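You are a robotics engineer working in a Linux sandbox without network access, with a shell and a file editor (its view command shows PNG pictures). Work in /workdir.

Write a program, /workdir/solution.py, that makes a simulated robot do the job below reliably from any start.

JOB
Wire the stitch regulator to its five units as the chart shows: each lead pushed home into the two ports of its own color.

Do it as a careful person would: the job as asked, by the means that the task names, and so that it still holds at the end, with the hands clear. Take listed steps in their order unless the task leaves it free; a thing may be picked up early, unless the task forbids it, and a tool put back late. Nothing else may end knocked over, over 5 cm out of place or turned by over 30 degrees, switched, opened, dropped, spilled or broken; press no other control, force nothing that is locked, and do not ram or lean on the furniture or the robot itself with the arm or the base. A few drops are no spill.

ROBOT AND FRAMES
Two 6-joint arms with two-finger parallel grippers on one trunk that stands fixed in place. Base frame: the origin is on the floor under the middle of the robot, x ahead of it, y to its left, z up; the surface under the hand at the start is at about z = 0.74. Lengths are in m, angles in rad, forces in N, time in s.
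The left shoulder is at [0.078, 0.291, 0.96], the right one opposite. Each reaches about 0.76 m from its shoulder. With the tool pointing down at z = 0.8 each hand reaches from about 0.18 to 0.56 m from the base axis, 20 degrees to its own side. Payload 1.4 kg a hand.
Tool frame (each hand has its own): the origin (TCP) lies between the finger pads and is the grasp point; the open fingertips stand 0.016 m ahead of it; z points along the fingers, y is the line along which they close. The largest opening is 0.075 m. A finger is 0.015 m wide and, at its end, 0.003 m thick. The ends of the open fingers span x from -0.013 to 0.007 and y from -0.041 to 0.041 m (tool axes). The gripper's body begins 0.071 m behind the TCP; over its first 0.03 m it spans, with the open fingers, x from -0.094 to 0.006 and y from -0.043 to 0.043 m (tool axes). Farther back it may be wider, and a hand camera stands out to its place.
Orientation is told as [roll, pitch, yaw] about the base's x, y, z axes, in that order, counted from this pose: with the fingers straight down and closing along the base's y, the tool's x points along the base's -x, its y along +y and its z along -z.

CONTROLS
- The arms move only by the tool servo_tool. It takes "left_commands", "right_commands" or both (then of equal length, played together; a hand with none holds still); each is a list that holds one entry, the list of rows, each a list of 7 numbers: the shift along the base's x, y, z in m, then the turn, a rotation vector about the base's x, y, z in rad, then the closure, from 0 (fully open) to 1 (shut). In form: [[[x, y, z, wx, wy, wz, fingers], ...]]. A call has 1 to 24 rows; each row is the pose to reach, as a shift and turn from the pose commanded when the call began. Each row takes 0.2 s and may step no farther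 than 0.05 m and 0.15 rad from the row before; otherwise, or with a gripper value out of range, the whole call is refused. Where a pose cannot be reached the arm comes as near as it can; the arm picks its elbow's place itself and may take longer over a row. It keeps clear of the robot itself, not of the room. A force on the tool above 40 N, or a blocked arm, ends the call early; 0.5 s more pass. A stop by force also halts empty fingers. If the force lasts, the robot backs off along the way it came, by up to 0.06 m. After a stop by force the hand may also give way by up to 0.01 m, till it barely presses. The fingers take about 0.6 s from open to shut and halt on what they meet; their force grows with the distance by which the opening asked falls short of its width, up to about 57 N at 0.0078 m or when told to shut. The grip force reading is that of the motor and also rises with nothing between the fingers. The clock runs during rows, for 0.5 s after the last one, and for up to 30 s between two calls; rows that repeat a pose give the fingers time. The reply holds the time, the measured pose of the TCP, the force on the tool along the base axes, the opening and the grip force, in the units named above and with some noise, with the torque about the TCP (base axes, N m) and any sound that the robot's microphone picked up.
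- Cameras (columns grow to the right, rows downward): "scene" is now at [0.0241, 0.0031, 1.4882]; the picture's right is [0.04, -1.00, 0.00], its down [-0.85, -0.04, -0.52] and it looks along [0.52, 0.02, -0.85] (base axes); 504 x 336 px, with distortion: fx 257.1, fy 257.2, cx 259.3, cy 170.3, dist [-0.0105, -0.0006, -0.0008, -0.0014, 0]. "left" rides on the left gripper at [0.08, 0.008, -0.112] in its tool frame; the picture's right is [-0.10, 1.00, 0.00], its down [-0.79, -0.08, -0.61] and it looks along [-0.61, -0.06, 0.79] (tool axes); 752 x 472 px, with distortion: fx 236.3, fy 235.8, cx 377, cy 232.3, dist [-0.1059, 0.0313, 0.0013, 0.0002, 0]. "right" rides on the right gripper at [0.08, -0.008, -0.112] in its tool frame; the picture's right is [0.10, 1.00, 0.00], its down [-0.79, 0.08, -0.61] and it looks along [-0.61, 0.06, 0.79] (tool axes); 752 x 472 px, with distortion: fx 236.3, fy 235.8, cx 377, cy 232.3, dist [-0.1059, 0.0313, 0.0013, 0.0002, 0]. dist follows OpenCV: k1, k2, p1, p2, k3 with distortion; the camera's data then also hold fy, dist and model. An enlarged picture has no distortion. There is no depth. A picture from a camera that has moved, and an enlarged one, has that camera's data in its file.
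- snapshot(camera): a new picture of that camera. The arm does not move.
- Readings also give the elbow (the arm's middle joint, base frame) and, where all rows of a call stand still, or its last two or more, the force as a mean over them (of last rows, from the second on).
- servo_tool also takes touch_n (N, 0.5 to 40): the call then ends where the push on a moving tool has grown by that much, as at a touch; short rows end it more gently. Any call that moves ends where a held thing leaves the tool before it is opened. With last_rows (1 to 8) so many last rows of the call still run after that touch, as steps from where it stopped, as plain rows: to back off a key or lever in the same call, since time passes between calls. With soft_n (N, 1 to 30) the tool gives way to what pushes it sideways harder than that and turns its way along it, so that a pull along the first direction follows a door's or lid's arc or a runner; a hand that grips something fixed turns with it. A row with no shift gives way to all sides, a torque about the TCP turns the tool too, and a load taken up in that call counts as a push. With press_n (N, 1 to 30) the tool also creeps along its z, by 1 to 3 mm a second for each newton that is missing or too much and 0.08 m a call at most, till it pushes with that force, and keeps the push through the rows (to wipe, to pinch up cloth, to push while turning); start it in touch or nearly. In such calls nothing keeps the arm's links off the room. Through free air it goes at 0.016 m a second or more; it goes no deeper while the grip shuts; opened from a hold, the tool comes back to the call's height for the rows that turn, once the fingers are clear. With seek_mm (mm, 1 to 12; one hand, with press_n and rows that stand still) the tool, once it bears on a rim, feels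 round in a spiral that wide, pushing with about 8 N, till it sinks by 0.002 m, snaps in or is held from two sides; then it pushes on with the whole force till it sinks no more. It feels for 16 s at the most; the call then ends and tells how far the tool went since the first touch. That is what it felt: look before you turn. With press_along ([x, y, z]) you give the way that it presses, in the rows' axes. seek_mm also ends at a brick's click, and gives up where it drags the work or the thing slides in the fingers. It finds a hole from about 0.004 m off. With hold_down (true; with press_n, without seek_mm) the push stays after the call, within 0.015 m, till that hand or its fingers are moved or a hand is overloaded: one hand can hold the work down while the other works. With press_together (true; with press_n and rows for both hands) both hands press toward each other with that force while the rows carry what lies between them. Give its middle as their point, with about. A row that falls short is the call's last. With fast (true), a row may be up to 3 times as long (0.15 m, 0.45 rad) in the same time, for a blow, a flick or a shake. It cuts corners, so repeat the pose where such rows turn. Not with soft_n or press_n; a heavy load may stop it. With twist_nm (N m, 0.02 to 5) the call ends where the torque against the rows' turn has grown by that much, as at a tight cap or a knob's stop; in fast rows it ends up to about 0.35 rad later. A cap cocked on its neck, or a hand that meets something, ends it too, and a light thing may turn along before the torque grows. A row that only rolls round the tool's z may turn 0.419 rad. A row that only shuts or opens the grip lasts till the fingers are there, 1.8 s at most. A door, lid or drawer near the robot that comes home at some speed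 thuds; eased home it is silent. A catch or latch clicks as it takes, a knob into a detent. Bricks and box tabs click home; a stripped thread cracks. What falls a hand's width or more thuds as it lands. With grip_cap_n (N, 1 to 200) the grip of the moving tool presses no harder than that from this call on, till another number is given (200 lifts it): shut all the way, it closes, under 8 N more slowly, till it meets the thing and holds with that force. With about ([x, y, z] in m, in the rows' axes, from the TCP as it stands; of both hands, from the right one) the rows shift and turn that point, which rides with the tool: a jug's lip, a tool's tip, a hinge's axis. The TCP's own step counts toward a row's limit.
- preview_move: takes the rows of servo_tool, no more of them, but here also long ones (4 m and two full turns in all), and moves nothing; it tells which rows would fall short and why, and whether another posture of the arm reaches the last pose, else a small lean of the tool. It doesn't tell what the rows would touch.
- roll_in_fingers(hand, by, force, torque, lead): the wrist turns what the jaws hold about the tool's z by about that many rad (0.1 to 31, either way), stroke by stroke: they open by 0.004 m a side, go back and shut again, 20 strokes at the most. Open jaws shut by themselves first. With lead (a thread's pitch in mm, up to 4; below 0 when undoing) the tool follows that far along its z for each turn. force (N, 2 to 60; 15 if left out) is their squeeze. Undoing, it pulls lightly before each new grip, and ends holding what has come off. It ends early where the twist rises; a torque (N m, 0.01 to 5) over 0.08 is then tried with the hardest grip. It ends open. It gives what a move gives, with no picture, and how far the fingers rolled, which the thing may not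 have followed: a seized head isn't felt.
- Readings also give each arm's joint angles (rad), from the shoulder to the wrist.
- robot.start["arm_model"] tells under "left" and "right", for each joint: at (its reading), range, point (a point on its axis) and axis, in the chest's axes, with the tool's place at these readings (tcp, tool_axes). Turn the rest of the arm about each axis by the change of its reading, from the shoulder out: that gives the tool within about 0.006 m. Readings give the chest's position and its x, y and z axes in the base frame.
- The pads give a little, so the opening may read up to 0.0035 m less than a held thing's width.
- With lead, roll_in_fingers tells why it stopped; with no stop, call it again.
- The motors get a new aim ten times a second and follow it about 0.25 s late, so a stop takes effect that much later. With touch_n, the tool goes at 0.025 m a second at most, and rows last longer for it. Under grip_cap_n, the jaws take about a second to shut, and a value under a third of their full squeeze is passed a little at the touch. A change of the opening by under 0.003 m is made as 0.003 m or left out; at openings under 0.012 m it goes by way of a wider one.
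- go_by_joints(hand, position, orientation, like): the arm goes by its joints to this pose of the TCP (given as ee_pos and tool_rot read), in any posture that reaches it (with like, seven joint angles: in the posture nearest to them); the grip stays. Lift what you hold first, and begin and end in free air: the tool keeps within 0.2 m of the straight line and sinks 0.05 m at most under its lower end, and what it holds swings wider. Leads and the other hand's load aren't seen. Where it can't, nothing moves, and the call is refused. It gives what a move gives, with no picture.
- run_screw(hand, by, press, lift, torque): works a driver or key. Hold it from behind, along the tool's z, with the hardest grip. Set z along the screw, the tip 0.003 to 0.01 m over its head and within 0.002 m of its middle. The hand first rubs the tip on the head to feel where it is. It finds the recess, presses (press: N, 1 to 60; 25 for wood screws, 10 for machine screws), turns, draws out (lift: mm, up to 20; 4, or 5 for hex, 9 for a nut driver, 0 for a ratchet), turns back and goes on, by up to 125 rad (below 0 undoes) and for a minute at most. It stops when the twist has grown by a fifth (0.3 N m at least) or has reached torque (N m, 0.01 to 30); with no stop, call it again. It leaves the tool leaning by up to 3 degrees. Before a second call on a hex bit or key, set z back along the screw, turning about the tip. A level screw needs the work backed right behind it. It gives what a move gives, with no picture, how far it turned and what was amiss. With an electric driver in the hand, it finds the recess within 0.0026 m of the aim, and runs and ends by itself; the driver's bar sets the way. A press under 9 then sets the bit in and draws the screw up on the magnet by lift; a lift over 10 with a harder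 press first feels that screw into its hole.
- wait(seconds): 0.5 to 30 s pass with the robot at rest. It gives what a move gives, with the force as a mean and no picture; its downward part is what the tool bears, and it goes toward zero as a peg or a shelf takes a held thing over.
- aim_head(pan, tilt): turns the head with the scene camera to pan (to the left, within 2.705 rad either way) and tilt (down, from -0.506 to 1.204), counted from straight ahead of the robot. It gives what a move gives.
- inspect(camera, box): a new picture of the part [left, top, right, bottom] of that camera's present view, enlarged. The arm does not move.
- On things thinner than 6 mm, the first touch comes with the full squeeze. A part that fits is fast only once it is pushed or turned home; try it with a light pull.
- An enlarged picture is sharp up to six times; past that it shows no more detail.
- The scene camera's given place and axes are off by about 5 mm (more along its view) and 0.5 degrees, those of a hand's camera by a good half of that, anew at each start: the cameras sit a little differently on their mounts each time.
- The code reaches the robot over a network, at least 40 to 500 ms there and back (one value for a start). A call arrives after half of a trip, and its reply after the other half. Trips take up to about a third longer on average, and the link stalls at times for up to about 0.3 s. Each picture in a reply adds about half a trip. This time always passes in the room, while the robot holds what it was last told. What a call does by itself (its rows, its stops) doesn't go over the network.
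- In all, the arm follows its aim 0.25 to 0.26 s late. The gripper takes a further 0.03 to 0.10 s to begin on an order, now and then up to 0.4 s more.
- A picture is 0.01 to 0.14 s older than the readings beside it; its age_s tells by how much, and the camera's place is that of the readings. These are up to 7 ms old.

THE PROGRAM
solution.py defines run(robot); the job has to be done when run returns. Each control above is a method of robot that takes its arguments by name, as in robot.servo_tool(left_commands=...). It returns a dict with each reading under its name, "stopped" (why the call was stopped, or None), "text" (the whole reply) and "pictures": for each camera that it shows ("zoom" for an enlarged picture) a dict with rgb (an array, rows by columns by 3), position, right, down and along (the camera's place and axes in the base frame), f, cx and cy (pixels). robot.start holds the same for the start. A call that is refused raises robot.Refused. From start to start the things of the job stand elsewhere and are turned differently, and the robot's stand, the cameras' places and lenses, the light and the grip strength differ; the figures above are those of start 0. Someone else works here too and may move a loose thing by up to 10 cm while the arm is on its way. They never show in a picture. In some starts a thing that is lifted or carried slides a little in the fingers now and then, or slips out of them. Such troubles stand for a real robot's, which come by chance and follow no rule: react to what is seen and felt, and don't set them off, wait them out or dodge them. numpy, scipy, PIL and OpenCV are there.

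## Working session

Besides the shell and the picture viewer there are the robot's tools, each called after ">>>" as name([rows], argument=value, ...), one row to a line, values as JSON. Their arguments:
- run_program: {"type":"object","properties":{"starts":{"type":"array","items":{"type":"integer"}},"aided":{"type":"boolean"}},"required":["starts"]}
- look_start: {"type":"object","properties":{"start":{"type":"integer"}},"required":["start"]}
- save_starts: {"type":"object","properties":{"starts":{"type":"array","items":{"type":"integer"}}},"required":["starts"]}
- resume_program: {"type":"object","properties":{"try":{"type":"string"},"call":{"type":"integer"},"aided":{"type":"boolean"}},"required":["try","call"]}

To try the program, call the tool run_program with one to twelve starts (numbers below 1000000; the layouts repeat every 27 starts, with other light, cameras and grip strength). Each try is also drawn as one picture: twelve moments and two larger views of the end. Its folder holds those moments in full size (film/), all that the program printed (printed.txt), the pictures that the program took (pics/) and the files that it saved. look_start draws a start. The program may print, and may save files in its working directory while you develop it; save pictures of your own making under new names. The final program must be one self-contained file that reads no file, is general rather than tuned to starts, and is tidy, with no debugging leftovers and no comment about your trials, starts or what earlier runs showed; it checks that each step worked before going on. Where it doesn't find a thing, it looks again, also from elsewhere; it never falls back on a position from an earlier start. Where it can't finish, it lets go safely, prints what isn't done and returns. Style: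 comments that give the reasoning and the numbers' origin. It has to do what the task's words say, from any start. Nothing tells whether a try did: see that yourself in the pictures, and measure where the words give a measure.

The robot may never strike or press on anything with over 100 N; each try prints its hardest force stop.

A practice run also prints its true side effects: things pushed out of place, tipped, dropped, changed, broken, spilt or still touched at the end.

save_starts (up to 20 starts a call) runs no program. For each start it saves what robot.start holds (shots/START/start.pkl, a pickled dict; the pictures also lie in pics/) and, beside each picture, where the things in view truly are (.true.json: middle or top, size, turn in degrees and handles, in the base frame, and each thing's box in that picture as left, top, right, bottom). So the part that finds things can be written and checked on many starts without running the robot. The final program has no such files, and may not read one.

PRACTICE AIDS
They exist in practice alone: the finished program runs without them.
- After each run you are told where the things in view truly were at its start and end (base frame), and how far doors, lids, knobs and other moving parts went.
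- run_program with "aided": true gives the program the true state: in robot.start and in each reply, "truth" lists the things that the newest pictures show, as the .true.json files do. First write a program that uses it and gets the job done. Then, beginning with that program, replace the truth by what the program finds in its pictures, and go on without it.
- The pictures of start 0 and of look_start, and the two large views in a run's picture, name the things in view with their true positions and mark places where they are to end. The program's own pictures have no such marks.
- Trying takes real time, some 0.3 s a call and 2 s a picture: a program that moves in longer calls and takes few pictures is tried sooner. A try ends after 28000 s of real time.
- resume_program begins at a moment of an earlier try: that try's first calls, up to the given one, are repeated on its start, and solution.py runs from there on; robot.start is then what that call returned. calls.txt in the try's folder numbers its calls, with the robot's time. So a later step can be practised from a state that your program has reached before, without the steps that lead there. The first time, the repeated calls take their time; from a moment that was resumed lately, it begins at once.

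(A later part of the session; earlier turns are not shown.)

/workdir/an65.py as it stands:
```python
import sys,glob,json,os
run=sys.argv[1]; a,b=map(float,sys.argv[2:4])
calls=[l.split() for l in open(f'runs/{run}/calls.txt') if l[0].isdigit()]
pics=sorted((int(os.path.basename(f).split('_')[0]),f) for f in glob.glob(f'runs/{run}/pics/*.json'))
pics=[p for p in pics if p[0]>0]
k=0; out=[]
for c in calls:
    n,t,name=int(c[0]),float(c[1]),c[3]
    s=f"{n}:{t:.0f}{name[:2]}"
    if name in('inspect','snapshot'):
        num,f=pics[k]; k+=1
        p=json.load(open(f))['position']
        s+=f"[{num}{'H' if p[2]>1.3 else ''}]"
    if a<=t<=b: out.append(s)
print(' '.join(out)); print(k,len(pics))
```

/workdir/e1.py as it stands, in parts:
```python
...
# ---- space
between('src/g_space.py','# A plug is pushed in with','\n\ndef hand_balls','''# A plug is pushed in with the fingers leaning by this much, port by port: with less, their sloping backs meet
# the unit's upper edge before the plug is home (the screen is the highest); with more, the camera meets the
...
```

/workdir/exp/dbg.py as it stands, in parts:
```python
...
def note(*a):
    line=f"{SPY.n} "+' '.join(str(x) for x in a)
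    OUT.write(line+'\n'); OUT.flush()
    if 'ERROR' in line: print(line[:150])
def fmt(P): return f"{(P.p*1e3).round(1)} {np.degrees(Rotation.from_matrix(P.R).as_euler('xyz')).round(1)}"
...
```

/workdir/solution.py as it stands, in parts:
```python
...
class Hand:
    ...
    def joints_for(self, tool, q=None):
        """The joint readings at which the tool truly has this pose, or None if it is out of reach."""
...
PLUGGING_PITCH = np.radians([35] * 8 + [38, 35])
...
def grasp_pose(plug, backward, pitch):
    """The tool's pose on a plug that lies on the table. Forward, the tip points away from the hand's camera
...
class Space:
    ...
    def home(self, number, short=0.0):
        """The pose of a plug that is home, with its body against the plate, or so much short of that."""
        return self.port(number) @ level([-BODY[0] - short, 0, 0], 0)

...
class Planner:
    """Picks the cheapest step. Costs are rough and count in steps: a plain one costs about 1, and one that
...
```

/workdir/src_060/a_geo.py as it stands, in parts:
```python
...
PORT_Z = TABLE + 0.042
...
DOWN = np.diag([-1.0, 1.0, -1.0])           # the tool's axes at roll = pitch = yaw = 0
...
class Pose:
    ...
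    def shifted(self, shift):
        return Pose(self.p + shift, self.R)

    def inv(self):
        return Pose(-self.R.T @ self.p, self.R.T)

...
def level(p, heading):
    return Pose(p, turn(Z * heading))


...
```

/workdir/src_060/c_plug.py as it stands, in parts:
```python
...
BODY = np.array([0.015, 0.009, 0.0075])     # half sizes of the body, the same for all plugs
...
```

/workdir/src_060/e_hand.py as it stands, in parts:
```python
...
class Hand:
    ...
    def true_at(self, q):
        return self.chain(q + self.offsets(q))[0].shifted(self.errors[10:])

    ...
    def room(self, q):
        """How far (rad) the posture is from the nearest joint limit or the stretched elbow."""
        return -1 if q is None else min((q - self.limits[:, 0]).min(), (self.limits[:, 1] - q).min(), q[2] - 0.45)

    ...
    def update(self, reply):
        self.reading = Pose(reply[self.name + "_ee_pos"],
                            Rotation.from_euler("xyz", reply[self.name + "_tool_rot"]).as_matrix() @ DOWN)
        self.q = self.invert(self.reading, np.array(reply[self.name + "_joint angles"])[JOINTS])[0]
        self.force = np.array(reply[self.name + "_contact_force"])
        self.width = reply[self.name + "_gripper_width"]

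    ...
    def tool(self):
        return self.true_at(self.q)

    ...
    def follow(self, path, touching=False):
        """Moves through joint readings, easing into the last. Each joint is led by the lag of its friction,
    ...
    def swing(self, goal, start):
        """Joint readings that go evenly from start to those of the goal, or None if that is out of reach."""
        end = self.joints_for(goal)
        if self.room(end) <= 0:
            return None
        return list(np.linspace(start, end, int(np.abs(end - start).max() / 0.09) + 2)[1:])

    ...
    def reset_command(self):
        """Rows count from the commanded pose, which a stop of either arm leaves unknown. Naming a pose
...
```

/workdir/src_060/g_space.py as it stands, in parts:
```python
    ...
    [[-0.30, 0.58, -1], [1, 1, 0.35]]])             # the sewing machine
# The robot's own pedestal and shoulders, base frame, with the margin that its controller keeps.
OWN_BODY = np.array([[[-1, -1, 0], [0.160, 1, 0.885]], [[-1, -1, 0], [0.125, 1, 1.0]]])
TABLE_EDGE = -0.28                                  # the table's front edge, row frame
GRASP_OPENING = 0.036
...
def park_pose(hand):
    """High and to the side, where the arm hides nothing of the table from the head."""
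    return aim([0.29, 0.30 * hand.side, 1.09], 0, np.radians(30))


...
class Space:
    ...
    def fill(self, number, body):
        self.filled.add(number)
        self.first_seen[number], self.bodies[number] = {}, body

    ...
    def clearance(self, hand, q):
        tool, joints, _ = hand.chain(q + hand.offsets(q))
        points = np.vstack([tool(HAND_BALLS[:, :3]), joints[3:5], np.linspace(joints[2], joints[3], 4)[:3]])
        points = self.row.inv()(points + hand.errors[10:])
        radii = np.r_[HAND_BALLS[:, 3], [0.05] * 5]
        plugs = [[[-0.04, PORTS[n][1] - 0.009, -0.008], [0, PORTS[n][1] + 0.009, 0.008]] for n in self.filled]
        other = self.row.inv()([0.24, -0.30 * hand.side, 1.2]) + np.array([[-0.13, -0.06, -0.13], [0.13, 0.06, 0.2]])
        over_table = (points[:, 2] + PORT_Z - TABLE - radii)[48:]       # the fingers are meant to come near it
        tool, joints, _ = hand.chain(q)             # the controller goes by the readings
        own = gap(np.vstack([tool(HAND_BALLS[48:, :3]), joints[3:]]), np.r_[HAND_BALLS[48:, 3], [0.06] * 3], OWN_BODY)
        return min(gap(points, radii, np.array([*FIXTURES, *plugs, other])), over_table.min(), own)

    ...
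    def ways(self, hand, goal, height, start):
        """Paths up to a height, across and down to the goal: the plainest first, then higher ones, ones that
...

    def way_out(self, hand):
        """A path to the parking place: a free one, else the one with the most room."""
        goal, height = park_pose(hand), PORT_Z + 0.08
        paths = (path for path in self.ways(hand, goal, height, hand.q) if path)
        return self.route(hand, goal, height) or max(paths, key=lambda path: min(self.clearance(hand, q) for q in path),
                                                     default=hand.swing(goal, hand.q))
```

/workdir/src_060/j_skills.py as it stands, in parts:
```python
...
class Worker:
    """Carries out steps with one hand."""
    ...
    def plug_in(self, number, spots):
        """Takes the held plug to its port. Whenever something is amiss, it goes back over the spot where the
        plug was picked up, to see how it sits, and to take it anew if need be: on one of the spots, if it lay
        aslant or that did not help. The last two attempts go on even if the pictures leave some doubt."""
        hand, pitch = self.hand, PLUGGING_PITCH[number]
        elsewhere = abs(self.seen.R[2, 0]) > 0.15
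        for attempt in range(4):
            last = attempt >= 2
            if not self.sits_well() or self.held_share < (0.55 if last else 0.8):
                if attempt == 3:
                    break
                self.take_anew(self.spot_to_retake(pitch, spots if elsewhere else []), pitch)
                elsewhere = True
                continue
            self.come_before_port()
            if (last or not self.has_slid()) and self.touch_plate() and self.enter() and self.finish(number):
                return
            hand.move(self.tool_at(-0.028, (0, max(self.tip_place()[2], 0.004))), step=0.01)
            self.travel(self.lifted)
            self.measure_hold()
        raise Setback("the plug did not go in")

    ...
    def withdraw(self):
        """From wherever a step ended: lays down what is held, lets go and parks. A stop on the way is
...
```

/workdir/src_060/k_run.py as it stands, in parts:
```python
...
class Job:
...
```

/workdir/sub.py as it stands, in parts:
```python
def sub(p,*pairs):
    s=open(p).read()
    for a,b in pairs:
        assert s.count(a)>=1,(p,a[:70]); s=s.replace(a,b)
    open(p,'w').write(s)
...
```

View /workdir/runs/060_start80/film.png

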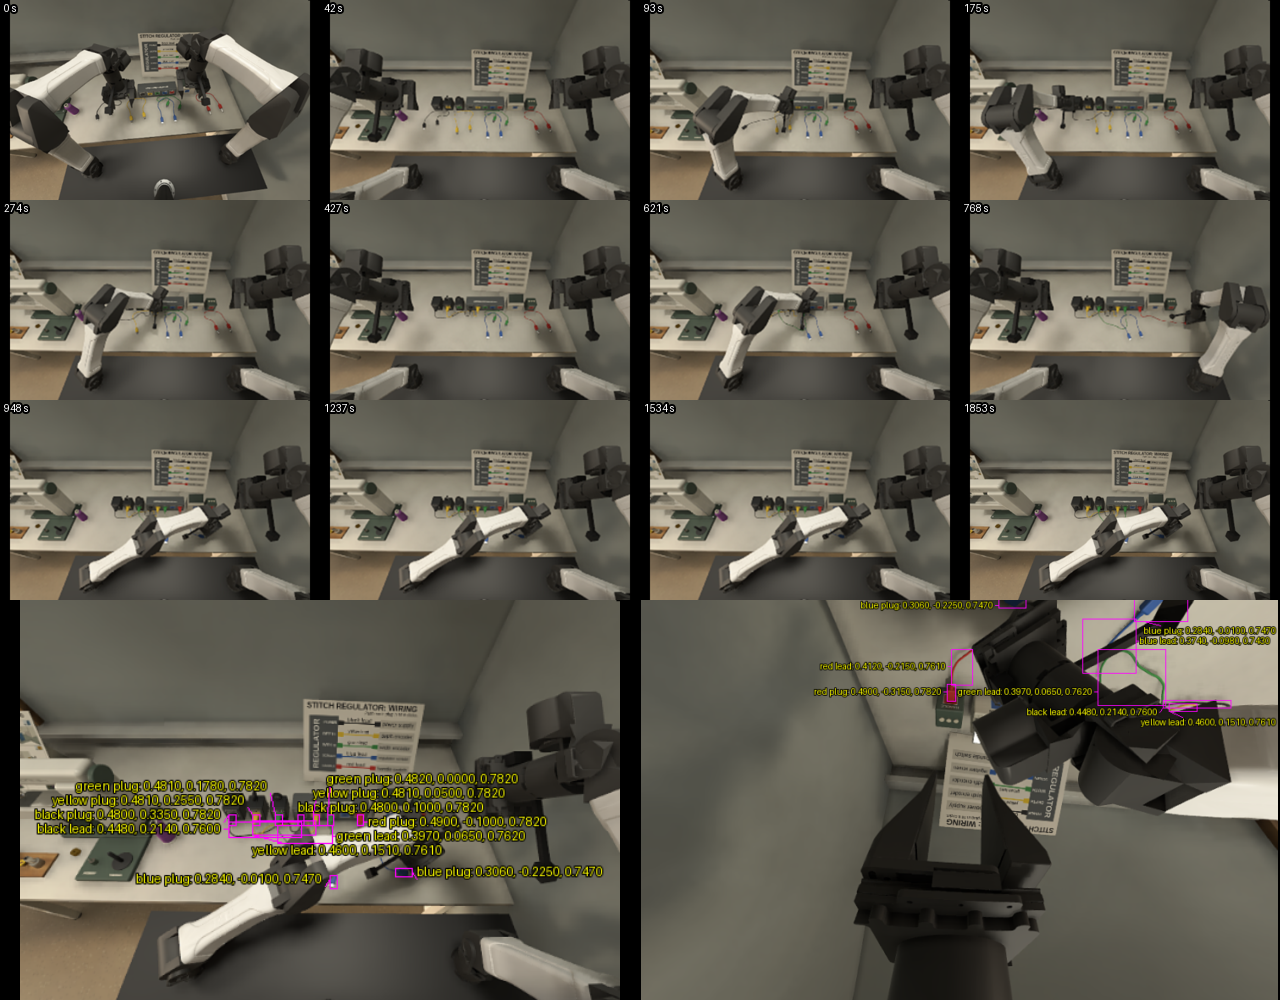

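```bash
cd /workdir; python3 an65.py 060_start80 850 990; sed -n 95,180p src/e_hand.py; sed -n 219,240p src/e_hand.py; sed -n 510,540p src/j_skills.py; ls runs/060_start80
```

```text
562:850in[615H] 563:855go 564:860se 565:860in[619] 566:862se 567:862in[621] 568:864se 569:864in[623] 570:865se 571:869se 572:870se 573:872se 574:873se 575:878se 576:878in[630H] 577:879in[631H] 578:880in[632H] 579:884go 580:889se 581:889in[635] 582:891se 583:891in[637] 584:893se 585:893in[639] 586:894se 587:898se 588:899se 589:900se 590:902se 591:903se 592:904go 593:905se 594:906go 595:907se 596:908go 597:908in[652H] 598:909in[653H] 599:911in[654H] 600:912in[655H] 601:912in[656H] 602:913in[657H] 603:918se 604:919se 605:920se 606:921se 607:922in[667H] 608:923in[668H] 609:924in[669H] 610:925in[670H] 611:926in[671H] 612:926in[672H] 613:931se 614:932se 615:934se 616:935se 617:935in[682H] 618:936in[683H] 619:937in[684H] 620:938in[685H] 621:939in[686H] 622:940in[687H] 623:945se 624:946se 625:947se 626:948se 627:948in[698H] 628:950in[699H] 629:951in[700H] 630:952in[701H] 631:953in[702H] 632:954in[703H] 633:959se 634:960se 635:961se 636:962se 637:963in[713H] 638:964in[714H] 639:965in[715H] 640:966in[716H] 641:967in[717H] 642:968in[718H] 643:974se 644:975se 645:976go 646:977se 647:978se 648:978in[728H] 649:980in[729H] 650:981in[730H] 651:982in[731H] 652:983in[732H] 653:984in[733H]
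522 522
            q = np.array([-self.side * facing, 0.6, 1.7, 0.4, 1.57, self.side * roll])
        q, miss = self.invert(tool.shifted(-self.errors[10:]), q)
        return q - self.offsets(q - self.offsets(q)) if miss < 1e-4 else None

    def room(self, q):
        """How far (rad) the posture is from the nearest joint limit or the stretched elbow."""
        return -1 if q is None else min((q - self.limits[:, 0]).min(), (self.limits[:, 1] - q).min(), q[2] - 0.45)

    # --- state ---
    def update(self, reply):
        self.reading = Pose(reply[self.name + "_ee_pos"],
                            Rotation.from_euler("xyz", reply[self.name + "_tool_rot"]).as_matrix() @ DOWN)
        self.q = self.invert(self.reading, np.array(reply[self.name + "_joint angles"])[JOINTS])[0]
        self.force = np.array(reply[self.name + "_contact_force"])
        self.width = reply[self.name + "_gripper_width"]

    @property
    def tool(self):
        return self.true_at(self.q)

    @property
    def lag(self):
        return self.invert(self.command, self.q)[0] - self.q

    def look(self, at=None, zoom=1):
        """A new picture, whole or enlarged round a point; its pose is the best guess of the true one."""
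        view = self.camera.whole() if zoom == 1 else self.camera.enlarged(self.tool @ self.mount, at, zoom)
        self.reading = view.told @ self.told_mount.inv()
        self.q = self.invert(self.reading, self.q)[0]
        view.pose = self.tool @ self.mount
        return view

    def sight_row(self, view, row):
        """Fits the row in a picture of this hand, sets the picture's pose and learns from it (a Kalman step).
        Returns the count of fitting points at each port, or None."""
        J = np.hstack([self.jacobian(self.q, view.pose.p) @ self.error_terms(self.q), np.eye(6)[:, :3]])
        unsteady = np.diag(np.r_[[0.0015] * 3, [0.005] * 3] ** 2)     # what the errors' model leaves over
        spread = J @ self.doubt @ J.T + unsteady
        unsure = np.trace(spread[3:, 3:]) > 0.02 ** 2
        fit = fit_row(view, row, spread) if np.abs(self.q - self.sighted).max() < 0.1 else None
        fit = fit or fit_row(view, row, 4 * spread, 0.045 if unsure else 0.015)
        if fit is None:
            return None
        change, information, fits = fit
        view.pose = view.pose + change
        self.rest = np.zeros(6)
        if np.abs(self.q - self.sighted).max() > 0.1:       # nearer by, the picture tells nothing new of the model
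            gain = self.doubt @ J.T @ np.linalg.inv(spread)
            self.errors = self.errors + gain @ (view.pose - self.tool @ self.mount)
            left = np.linalg.inv(np.linalg.inv(spread) + information)
            self.doubt = self.doubt - gain @ (spread - left) @ gain.T
        self.sighted = self.q
        self.rest = np.linalg.solve(self.jacobian(self.q, view.pose.p), view.pose - self.tool @ self.mount)
        return fits

    # --- motion ---
    def send(self, aims, fast=False):
        """Plays aims (joint angles as commanded), a row each, or more where the step is longer than a row
        may be. Returns why it stopped, or None."""
        closure = float(np.clip(1 - self.opening / OPENING, 0, 1))
        poses, last = [], self.command
        for q in aims:
            pose = self.chain(q)[0]
            step = pose - last
            size = max(np.linalg.norm(step[:3]) / 0.048, np.linalg.norm(step[3:]) / 0.145)      # of 0.05 m, 0.15 rad
            count = int(size / (3 if fast else 1)) + 1
            poses += [last + step * (n + 1) / count for n in range(count)]
            last = pose
        self.heard = ""
        while poses:
            # A call takes 24 rows; none of them may turn by half a circle from its start.
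            count = 24 if all(np.linalg.norm((pose - self.command)[3:]) < 3 for pose in poses[:24]) else 20
            rows = [[*map(float, pose - self.command), closure] for pose in poses[:count]]
            try:
                reply = self.robot.servo_tool(**{self.name + "_commands": [rows]}, fast=fast)
            except self.robot.Refused as refusal:
                return f"refused: {refusal}"
            self.update(reply)
            self.heard += str(reply.get("heard") or "")
            self.command, poses = poses[:count][-1], poses[count:]
            if reply["stopped"] or "out of reach" in reply["text"]:
                self.reset_command()
                return reply["stopped"] or "out of reach"
        return None

    def follow(self, path, touching=False):
    def swing(self, goal, start):
        """Joint readings that go evenly from start to those of the goal, or None if that is out of reach."""
        end = self.joints_for(goal)
        if self.room(end) <= 0:
            return None
        return list(np.linspace(start, end, int(np.abs(end - start).max() / 0.09) + 2)[1:])

    def move(self, *goals, step=0.04, touching=False):
        self.follow(self.path(*goals, step=step), touching)

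    def grip(self, opening):
        self.opening = opening
        return self.send([self.q + self.lag] * 2)

    def reset_command(self):
        """Rows count from the commanded pose, which a stop of either arm leaves unknown. Naming a pose
        outright mends that."""
        pose = self.command = self.reading
        angles = Rotation.from_matrix(pose.R @ DOWN).as_euler("xyz")
        with suppress(self.robot.Refused):
            self.update(self.robot.go_by_joints(hand=self.name, position=pose.p.tolist(), orientation=angles.tolist(),
                                                like=np.insert(self.q, 2, 0).tolist()))
    def withdraw(self):
        """From wherever a step ended: lays down what is held, lets go and parks. A stop on the way is
        no reason to stay."""
        hand = self.hand
        with suppress(Setback):
            if self.held and hand.width > 0.008:
                self.put_down()
        with suppress(Setback):
            if hand.opening < GRASP_OPENING:
                self.let_go(Z * 0.05)
        for _ in range(3):
            with suppress(Setback):
                hand.follow(self.space.way_out(hand))
                break
calls.txt
film
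film.png
pics
printed.txt
solution.py
```

```bash
cd /workdir; cat > exp/stuck.py <<'E'

def _run(robot):
    job=Job(robot); space=Space(level([0.495,0,PORT_Z],0))
    for n in (0,1,2,3,4,5,7,9): space.fill(n,BODY)
    for hand in job.hands: note(hand.name, hand.q, fmt(hand.reading), 'clear', space.clearance(hand,hand.q))
    note(robot.start['text'])
    hand=job.hands[0]; hand.opening=GRASP_OPENING
    def reset():
        pose = hand.command = hand.reading
        angles = Rotation.from_matrix(pose.R @ DOWN).as_euler("xyz")
        try: hand.update(robot.go_by_joints(hand=hand.name, position=pose.p.tolist(), orientation=angles.tolist(), like=np.insert(hand.q, 2, 0).tolist()))
        except robot.Refused as e: note('REFUSED',e)
    hand.reset_command=reset
    reset()
    for _ in range(4):
        path=space.way_out(hand)
        note('path',len(path),[fmt(hand.true_at(q)) for q in path[:3]], [round(space.clearance(hand,q),3) for q in path[:8]])
        try: hand.follow(path); note('OK'); break
        except Setback as s: note('SETBACK',s, hand.q, fmt(hand.reading), space.clearance(hand,hand.q))
    for name,d in (('up',[0,0,.04]),('down',[0,0,-.04]),('left',[0,.04,0]),('right',[0,-.04,0]),('fwd',[.04,0,0]),('back',[-.04,0,0])):
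        r=robot.preview_move(left_commands=[[[*d,0,0,0,0.5]]]); note(name,r['text'][:500])
E
./b.sh exp/dbg.py exp/stuck.py; sed -n 20,60p src/e_hand.py
```

```text
        chest = np.array(robot.start["chest position"])
        self.home_q = np.array(model["at"])[JOINTS]
        self.limits = np.array(model["range"])[JOINTS]
        self.points = np.array(model["point"])[JOINTS] + chest
        self.axes = unit(np.array(model["axis"])[JOINTS])
        u, _, v = np.linalg.svd(np.array(model["tool_axes"]).T)
        self.home = Pose(model["tcp"] + chest, u @ v)
        # The camera's specified seat in the tool's frame; the fingers will show the true one.
        self.told_mount = Pose([0.08, 0.0078 * self.side, -0.1116],
                               turn([-0.4962, -0.5471, 1.6016] if self.side > 0 else [-0.5327, -0.4841, 1.4156]))
        self.mount, self.camera = self.told_mount, Camera(robot, name)
        # Errors: 6 joint offsets, the give of 4 joints under the arm's weight (rad per N m), the stand's shift.
        self.errors = np.r_[np.zeros(6), 0.001, 0.005, 0.005, 0.005, np.zeros(3)]
        # Their covariance: at first wide enough for the specified 2 to 6 degrees at the tool.
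        self.doubt = np.diag(np.r_[0.02, 0.015, 0.02, 0.03, 0.03, 0.04, 0.001, 0.003, 0.01, 0.015,
                                   0.010, 0.008, 0.003] ** 2)
        self.sighted = np.zeros(6)          # the joint angles at the last sighting of the row
        self.rest = np.zeros(6)             # and what the errors' model left over there
        self.pull = np.zeros(6)             # what a cable's pull adds to the lag of the soft wrist joints
        self.opening = OPENING
        self.update(robot.start)
        self.command = self.reading
        self.heard = ""

    # --- kinematics ---
    def chain(self, q):
        """The tool's pose at joint angles q, and each joint's point and axis."""
        R, shift, points, axes = np.eye(3), np.zeros(3), [], []
        for point, axis, angle in zip(self.points, self.axes, q - self.home_q):
            points.append(R @ point + shift)
            axes.append(R @ axis)
            R = R @ turn(axis * angle)
            shift = points[-1] - R @ point
        return Pose(shift, R) @ self.home, np.array(points), np.array(axes)

    def jacobian(self, q, at=None):
        tool, points, axes = self.chain(q)
        return np.vstack([np.cross(axes, (tool.p if at is None else at) - points).T, axes.T])

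    def invert(self, tool, q):
        """Joint angles near q for a pose in the arm's own frame (limits aside), and how far they miss it."""
```

>>> resume_program(try="060_start80", call=590)

```text
start 80: the program ran to its end; ended at 912 s after 15 calls; force stops 0; side effects: none; picture: runs/061_start80/film.png
truly, at the start (base frame, m): black lead middle [0.461, 0.33, 0.743]; black plug middle [0.373, 0.398, 0.747], turned 105.0 degrees; black plug middle [0.395, 0.317, 0.747], turned 105.0 degrees; yellow lead middle [0.446, 0.15, 0.743]; yellow plug middle [0.341, 0.178, 0.747], turned 102.0 degrees; yellow plug middle [0.358, 0.096, 0.747], turned 102.0 degrees; green lead middle [0.471, -0.068, 0.744]; green plug middle [0.426, -0.063, 0.747], turned 68.0 degrees; green plug middle [0.395, -0.141, 0.747], turned 68.0 degrees; blue lead middle [0.417, -0.052, 0.743]; blue plug middle [0.315, -0.016, 0.747], turned 93.0 degrees; blue plug middle [0.32, -0.1, 0.747], turned 93.0 degrees; red lead middle [0.452, -0.336, 0.743]; red plug middle [0.353, -0.332, 0.747], turned 97.0 degrees; red plug middle [0.364, -0.416, 0.747], turned 97.0 degrees
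truly, at the end (base frame, m): black lead middle [0.448, 0.214, 0.76]; black plug middle [0.48, 0.335, 0.782], turned -90.0 degrees; black plug middle [0.48, 0.1, 0.782], turned -90.0 degrees; yellow lead middle [0.46, 0.151, 0.761]; yellow plug middle [0.481, 0.255, 0.782], turned -90.0 degrees; yellow plug middle [0.481, 0.05, 0.782], turned -90.0 degrees; green lead middle [0.397, 0.065, 0.762]; green plug middle [0.482, 0.0, 0.782], turned -90.0 degrees; green plug middle [0.481, 0.178, 0.782], turned -90.0 degrees; blue lead middle [0.374, -0.098, 0.743]; blue plug middle [0.284, -0.01, 0.747], turned 76.0 degrees; blue plug middle [0.306, -0.225, 0.747], turned 166.0 degrees; red lead middle [0.412, -0.215, 0.761]; red plug middle [0.49, -0.1, 0.782], turned -90.0 degrees; red plug middle [0.49, -0.315, 0.782], turned -90.0 degrees
calls 15 clock 911.0
```

```bash
cd /workdir; cut -c1-700 runs/061_start80/notes.txt
```

```text
0 left [1.1674 1.1203 0.7564 0.7686 1.6129 0.0811] [ 292.6 -236.8  826.2] [-179.9   28.5  118.4] clear 0.025812938301741806
0 right [ 0.0214 -0.3305  1.6714  1.3089  1.563  -0.0181] [ 293.7 -294.4 1091.4] [-179.9   28.2 -177.6] clear 0.1269403116935491
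0 clock: 902.0
left_ee_pos: [0.2926, -0.2368, 0.8262]
left_tool_rot: [-0.002, -0.498, -1.075]
left_contact_force: [-0.8, 0.8, -0.3]
left_torque: [-0.05, -0.01, -0.02]
left_gripper_width: 0.036
left_grasp_force: 0.1
left_joint angles: [1.168, 1.119, 0.0, 0.759, 0.768, 1.613, 0.08]
left_elbow: [0.1611, 0.0631, 1.0751]
right_ee_pos: [0.2937, -0.2944, 1.0914]
right_tool_rot: [-0.002, -0.492, 0.042]
right_contact_force: [0.4, 0.4, -0.5]
right_torque: [0.03, -0.05, 0.02]
right_gripper_width: 0.036
right_grasp_force: 0.1
right_joint angles: [0.023, -0.332, 0.0, 1.672, 1.309, 1.562, -0.017]
right_elbow: [-0.0061, -0.301, 1.2102]
left joints allow a turn about the tool's z of: [2.094, -1.92]
chest position: [-0.0002, 0.0001, 0.96]
chest axes: [[1.0, 0.0, 0.0], [0.0, 1.0, 0.0], [0.0, 0.0, 1.0]]
head pan, tilt: [0.0, 0.949]
1 path 17 ['[ 288.1 -226.1  834.4] [179.8  25.6 118.3]', '[ 288.1 -226.1  862. ] [179.8  25.6 118.3]', '[ 288.2 -191.   877.2] [179.8  25.9 122.4]'] [np.float64(0.0), np.float64(-0.026), np.float64(-0.005), np.float64(0.029), np.float64(0.055), np.float64(0.049), np.float64(0.044), np.float64(0.042)]
2   ! servo_tool None ['left hand out of reach, approached as far as the arm can: row 1 (row 1: the arm would meet the other arm; short by 0.015 m and 0.0 rad)']
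3 SETBACK out of reach [1.1674 1.1155 0.7082 0.8186 1.6131 0.081 ] [ 292.9 -237.4  840.9] [-179.9   28.7  118.4] 0.011865679064888335
3 path 16 ['[ 288.8 -227.8  862. ] [179.8  25.9 118.3]', '[ 288.9 -192.6  877.2] [179.8  26.1 122.4]', '[ 288.9 -157.4  892.4] [179.8  26.4 126.5]'] [np.float64(-0.026), np.float64(-0.006), np.float64(0.028), np.float64(0.056), np.float64(0.049), np.float64(0.044), np.float64(0.042), np.float64(0.043)]
4   ! servo_tool None ['left hand out of reach, approached as far as the arm can: row 1 (row 1: the arm would meet the other arm; short by 0.032 m and 0.017 rad)']
5 SETBACK out of reach [1.167  1.1197 0.7011 0.8253 1.6117 0.0791] [ 292.8 -237.   840.3] [-179.9   28.5  118.3] 0.012399102148257408
5 path 16 ['[ 288.7 -227.4  862. ] [179.8  25.6 118.2]', '[ 288.8 -192.2  877.2] [179.8  25.9 122.3]', '[ 288.9 -157.1  892.4] [179.9  26.2 126.4]'] [np.float64(-0.027), np.float64(-0.006), np.float64(0.028), np.float64(0.056), np.float64(0.05), np.float64(0.044), np.float64(0.042), np.float64(0.043)]
6   ! servo_tool None ['left hand out of reach, approached as far as the arm can: row 1 (row 1: the arm would meet the other arm; short by 0.033 m and 0.017 rad)']
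7 SETBACK out of reach [1.1672 1.1151 0.7119 0.8202 1.6117 0.0792] [ 292.4 -236.3  839.8] [-179.9   28.4  118.3] 0.012937583248411919
7 path 17 ['[ 288.3 -226.6  841.8] [179.8  25.6 118.2]', '[ 288.3 -226.6  862. ] [179.8  25.6 118.2]', '[ 288.4 -191.5  877.2] [179.8  25.9 122.3]'] [np.float64(-0.007), np.float64(-0.026), np.float64(-0.006), np.float64(0.029), np.float64(0.056), np.float64(0.049), np.float64(0.044), np.float64(0.042)]
8   ! servo_tool None ['left hand out of reach, approached as far as the arm can: row 1 (row 1: the arm would meet the other arm; short by 0.023 m and 0.017 rad)']
9 SETBACK out of reach [1.1673 1.117  0.7099 0.8253 1.6113 0.0796] [ 291.9 -235.5  839. ] [-179.9   28.1  118.3] 0.01368137386683732
10   ! preview_move None ['left hand would fall short: row 1 (row 1: the arm would meet the other arm; short by 0.035 m and 0.0 rad; no clear posture reaches the last pose from here; it does with the tool turned by [-0.087, -0.227, 0.087] rad about the base axes)']
10 up left hand would fall short: row 1 (row 1: the arm would meet the other arm; short by 0.035 m and 0.0 rad; no clear posture reaches the last pose from here; it does with the tool turned by [-0.087, -0.227, 0.087] rad about the base axes)
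11   ! preview_move None ['every row is in reach']
11 down every row is in reach
12   ! preview_move None ['every row is in reach']
12 left every row is in reach
13   ! preview_move None ['left hand would fall short: row 1 (row 1: the arm would meet the other arm; short by 0.038 m and 0.0 rad; no clear posture reaches the last pose from here; it does with the tool turned by [-0.227, -0.122, 0.0] rad about the base axes)']
13 right left hand would fall short: row 1 (row 1: the arm would meet the other arm; short by 0.038 m and 0.0 rad; no clear posture reaches the last pose from here; it does with the tool turned by [-0.227, -0.122, 0.0] rad about the base axes)
14   ! preview_move None ['every row is in reach']
14 fwd every row is in reach
15   ! preview_move None ['every row is in reach']
15 back every row is in reach
```

```bash
cd /workdir; python3 - <<'E'
from sub import *
s=open('src/g_space.py').read()
i=s.index('    def way_out(self')
print(repr(s[i:][-300:]))
s=s[:i]+'''    def way_out(self, hand, asides):
        """A path to the parking place that begins with one of these shifts toward the hand's own side:
        the first that is free, else the one with the most room."""
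        goal, tight = park_pose(hand), []
        least = min(0.004, self.clearance(hand, hand.q) - 0.002)
        for aside in asides:
            first = hand.path(hand.tool.shifted(Y * hand.side * aside)) if aside else []
            for path in [] if first is None else self.ways(hand, goal, PORT_Z + 0.08, [hand.q, *first][-1]):
                if path:
                    tight.append((min(self.clearance(hand, q) for q in first + path), first + path))
                    if tight[-1][0] > least:
                        return first + path
        return max(tight, key=lambda way: way[0])[1] if tight else hand.swing(goal, hand.q)
'''
open('src/g_space.py','w').write(s)
sub('src/g_space.py',
 ("        other = self.row.inv()([0.24, -0.30 * hand.side, 1.2]) + np.array([[-0.13, -0.06, -0.13], [0.13, 0.06, 0.2]])\n",
  "        other = self.row.inv()([0.24, -0.30 * hand.side, 1.2]) + PARKED\n"),
 ("# The robot's own pedestal and shoulders, base frame, with the margin that its controller keeps.\n",
  "# With the margin that the robot's controller keeps: its pedestal and shoulders (base frame), and the parked\n# other hand (from its wrist).\n"),
 ("TABLE_EDGE = -0.28 ","PARKED = np.array([[-0.13, -0.075, -0.155], [0.13, 0.075, 0.2]])\nTABLE_EDGE = -0.28 "))
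sub('src/j_skills.py',
 ("""        for _ in range(3):
            with suppress(Setback):
                hand.follow(self.space.way_out(hand))
""","""        for attempt in range(4):
            with suppress(Setback):
                hand.follow(self.space.way_out(hand, (0, 0.06, 0.12)[max(attempt - 1, 0):]))
"""),
 ("""A stop on the way is
        no reason to stay.""","""A stop on the way is
        no reason to stay. Under the other hand there is no room to rise, so in the end it goes sideways first."""))
E
grep -n "way_out" src/*.py
cat > exp/stuck.py <<'E'

STEPS=3
_run0=_run
def _run(robot):
    job=Job(robot); space=Space(level([0.495,0,PORT_Z],0))
    for n in (0,1,2,3,4,5,7,9): space.fill(n,BODY)
    hand=job.hands[0]; hand.opening=GRASP_OPENING
    hand.reset_command()
    w=Worker(hand,space)
    for a in ((0,0.06,0.12),(0.06,0.12),(0.12,)):
        t=time.time(); path=space.way_out(hand,a)
        note('path',time.time()-t,len(path),[fmt(hand.true_at(q)) for q in path[:4]], [round(float(space.clearance(hand,q)),3) for q in path[:8]])
    w.withdraw()
    note('after',fmt(hand.reading))
E
./b.sh exp/dbg.py exp/stuck.py
```

```text
'T_Z + 0.08\n        paths = (path for path in self.ways(hand, goal, height, hand.q) if path)\n        return self.route(hand, goal, height) or max(paths, key=lambda path: min(self.clearance(hand, q) for q in path),\n                                                     default=hand.swing(goal, hand.q))\n'
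src/g_space.py:140:    def way_out(self, hand, asides):
src/j_skills.py:522:                hand.follow(self.space.way_out(hand, (0, 0.06, 0.12)[max(attempt - 1, 0):]))
```

>>> resume_program(try="060_start80", call=590)

```text
start 80: the program ran to its end; ended at 908 s after 2 calls; force stops 0; side effects: none; picture: runs/062_start80/film.png
truly, at the start (base frame, m): black lead middle [0.461, 0.33, 0.743]; black plug middle [0.373, 0.398, 0.747], turned 105.0 degrees; black plug middle [0.395, 0.317, 0.747], turned 105.0 degrees; yellow lead middle [0.446, 0.15, 0.743]; yellow plug middle [0.341, 0.178, 0.747], turned 102.0 degrees; yellow plug middle [0.358, 0.096, 0.747], turned 102.0 degrees; green lead middle [0.471, -0.068, 0.744]; green plug middle [0.426, -0.063, 0.747], turned 68.0 degrees; green plug middle [0.395, -0.141, 0.747], turned 68.0 degrees; blue lead middle [0.417, -0.052, 0.743]; blue plug middle [0.315, -0.016, 0.747], turned 93.0 degrees; blue plug middle [0.32, -0.1, 0.747], turned 93.0 degrees; red lead middle [0.452, -0.336, 0.743]; red plug middle [0.353, -0.332, 0.747], turned 97.0 degrees; red plug middle [0.364, -0.416, 0.747], turned 97.0 degrees
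truly, at the end (base frame, m): black lead middle [0.448, 0.214, 0.76]; black plug middle [0.48, 0.335, 0.782], turned -90.0 degrees; black plug middle [0.48, 0.1, 0.782], turned -90.0 degrees; yellow lead middle [0.46, 0.151, 0.761]; yellow plug middle [0.481, 0.255, 0.782], turned -90.0 degrees; yellow plug middle [0.481, 0.05, 0.782], turned -90.0 degrees; green lead middle [0.397, 0.065, 0.762]; green plug middle [0.482, 0.0, 0.782], turned -90.0 degrees; green plug middle [0.481, 0.178, 0.782], turned -90.0 degrees; blue lead middle [0.374, -0.098, 0.743]; blue plug middle [0.284, -0.01, 0.747], turned 76.0 degrees; blue plug middle [0.306, -0.225, 0.747], turned 166.0 degrees; red lead middle [0.412, -0.215, 0.761]; red plug middle [0.49, -0.1, 0.782], turned -90.0 degrees; red plug middle [0.49, -0.315, 0.782], turned -90.0 degrees; quilting thread cone middle [0.425, 0.55, 0.79], turned -90.0 degrees
calls 2 clock 908.0
```

```bash
cd /workdir; cut -c1-500 runs/062_start80/notes.txt
```

```text
1 path 0.303666353225708 17 ['[ 287.6 -195.5  807.6] [179.8  25.4 118.2]', '[ 287.6 -165.5  807.6] [179.8  25.4 118.2]', '[ 287.6 -165.5  834.8] [179.8  25.4 118.2]', '[ 287.6 -165.5  862. ] [179.8  25.4 118.2]'] [0.007, 0.025, 0.01, 0.005, 0.041, 0.061, 0.053, 0.046]
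1 path 0.061784982681274414 17 ['[ 287.6 -195.5  807.6] [179.8  25.4 118.2]', '[ 287.6 -165.5  807.6] [179.8  25.4 118.2]', '[ 287.6 -165.5  834.8] [179.8  25.4 118.2]', '[ 287.6 -165.5  862. ] [179.8  25.4 118.2]'] [0.007, 0.025, 0.01, 0.005, 0.041, 0.061, 0.053, 0.046]
1 path 0.06015968322753906 18 ['[ 287.6 -195.5  807.6] [179.8  25.4 118.2]', '[ 287.6 -165.5  807.6] [179.8  25.4 118.2]', '[ 287.6 -135.5  807.6] [179.8  25.4 118.2]', '[ 287.6 -105.5  807.6] [179.8  25.4 118.2]'] [0.007, 0.025, 0.043, 0.043, 0.047, 0.06, 0.064, 0.06]
2 after [ 294.9  299.6 1097.9] [180.   31.8 179.8]
```

```bash
cd /workdir; cat > an70.py <<'E'
import sys; sys.argv=['x']
exec(open('an64.py').read().split("if __name__")[0])
NEW=PARKED.copy(); OLD=np.array([[-0.13, -0.06, -0.13], [0.13, 0.06, 0.2]])
for rx,ry in ((0.495,-0.05),(0.495,0),(0.495,0.1),(0.545,0.05),(0.545,-0.05),(0.545,0.1)):
    row=level([rx,ry,PORT_Z],0); space=Space(row); pl=Planner(hands,space); out=[]
    for (hand,n),c in pl.serves.items():
        res=[]
        for PARKED in (OLD,NEW):
            g=grasp_pose(space.home(n),False,PLUGGING_PITCH[n])
            res.append(min(space.clearance(hand,hand.joints_for(g.shifted(np.array(d)))) for d in ([-0.015,0,0.045],[-0.04,0,0.08])))
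        if abs(res[0]-res[1])>1e-6 and res[1]<0.012: out.append((hand.name,n,round(c,2),np.round(res,3)))
    PARKED=NEW
    print(rx,ry,out,[sorted(n for h,n in pl.serves if h is hand) for hand in hands])
    for hand in hands:
        for n in [n for h,n in pl.serves if h is hand]:
            hand.q=hand.joints_for(grasp_pose(space.home(n),False,PLUGGING_PITCH[n]).shifted(np.array([-0.015,0,0.045])))
            p=space.way_out(hand,(0,0.06,0.12)); m=min(space.clearance(hand,q) for q in p)
            if m<0.004: print('  tight',hand.name,n,m)
        hand.q=hand.joints_for(park_pose(hand))
E
python3 an70.py; python3 final.py; grep -n "PARKED" -B3 solution.py | head -20; grep -n "def withdraw" -A16 solution.py
```

```text
0.495 -0.05 [] [[0, 1, 2, 3, 4, 5], [3, 4, 5, 6, 7, 8, 9]]
0.495 0 [] [[0, 1, 2, 3, 4, 5, 6], [4, 5, 6, 7, 8, 9]]
0.495 0.1 [] [[0, 1, 2, 3, 4, 5, 6, 7], [6, 7, 8, 9]]
0.545 0.05 [] [[0, 1, 2, 3, 4, 5, 6, 7], [5, 6, 7, 8, 9]]
0.545 -0.05 [] [[0, 1, 2, 3, 4, 5], [3, 4, 5, 6, 7, 8, 9]]
0.545 0.1 [] [[0, 1, 2, 3, 4, 5, 6, 7], [6, 7, 8, 9]]
unused def run
undefined set() lines 1973 longest 120
864-# With the margin that the robot's controller keeps: its pedestal and shoulders (base frame), and the parked
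865-# other hand (from its wrist).
866-OWN_BODY = np.array([[[-1, -1, 0], [0.160, 1, 0.885]], [[-1, -1, 0], [0.125, 1, 1.0]]])
867:PARKED = np.array([[-0.13, -0.075, -0.155], [0.13, 0.075, 0.2]])
--
947-        points = self.row.inv()(points + hand.errors[10:])
948-        radii = np.r_[HAND_BALLS[:, 3], [0.05] * 5]
949-        plugs = [[[-0.04, PORTS[n][1] - 0.009, -0.008], [0, PORTS[n][1] + 0.009, 0.008]] for n in self.filled]
950:        other = self.row.inv()([0.24, -0.30 * hand.side, 1.2]) + PARKED
1859:    def withdraw(self):
1860-        """From wherever a step ended: lays down what is held, lets go and parks. A stop on the way is
1861-        no reason to stay. Under the other hand there is no room to rise, so in the end it goes sideways first."""
1862-        hand = self.hand
1863-        with suppress(Setback):
1864-            if self.held and hand.width > 0.008:
1865-                self.put_down()
1866-        with suppress(Setback):
1867-            if hand.opening < GRASP_OPENING:
1868-                self.let_go(Z * 0.05)
1869-        for attempt in range(4):
1870-            with suppress(Setback):
1871-                hand.follow(self.space.way_out(hand, (0, 0.06, 0.12)[max(attempt - 1, 0):]))
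1872-                break
1873-
1874-
1875-# ---------------------------------------------------------------------------
```

```bash
cd /workdir; cp solution.py sol_063.py; rm -rf src_063; cp -r src src_063
```

```text
(no output)
```

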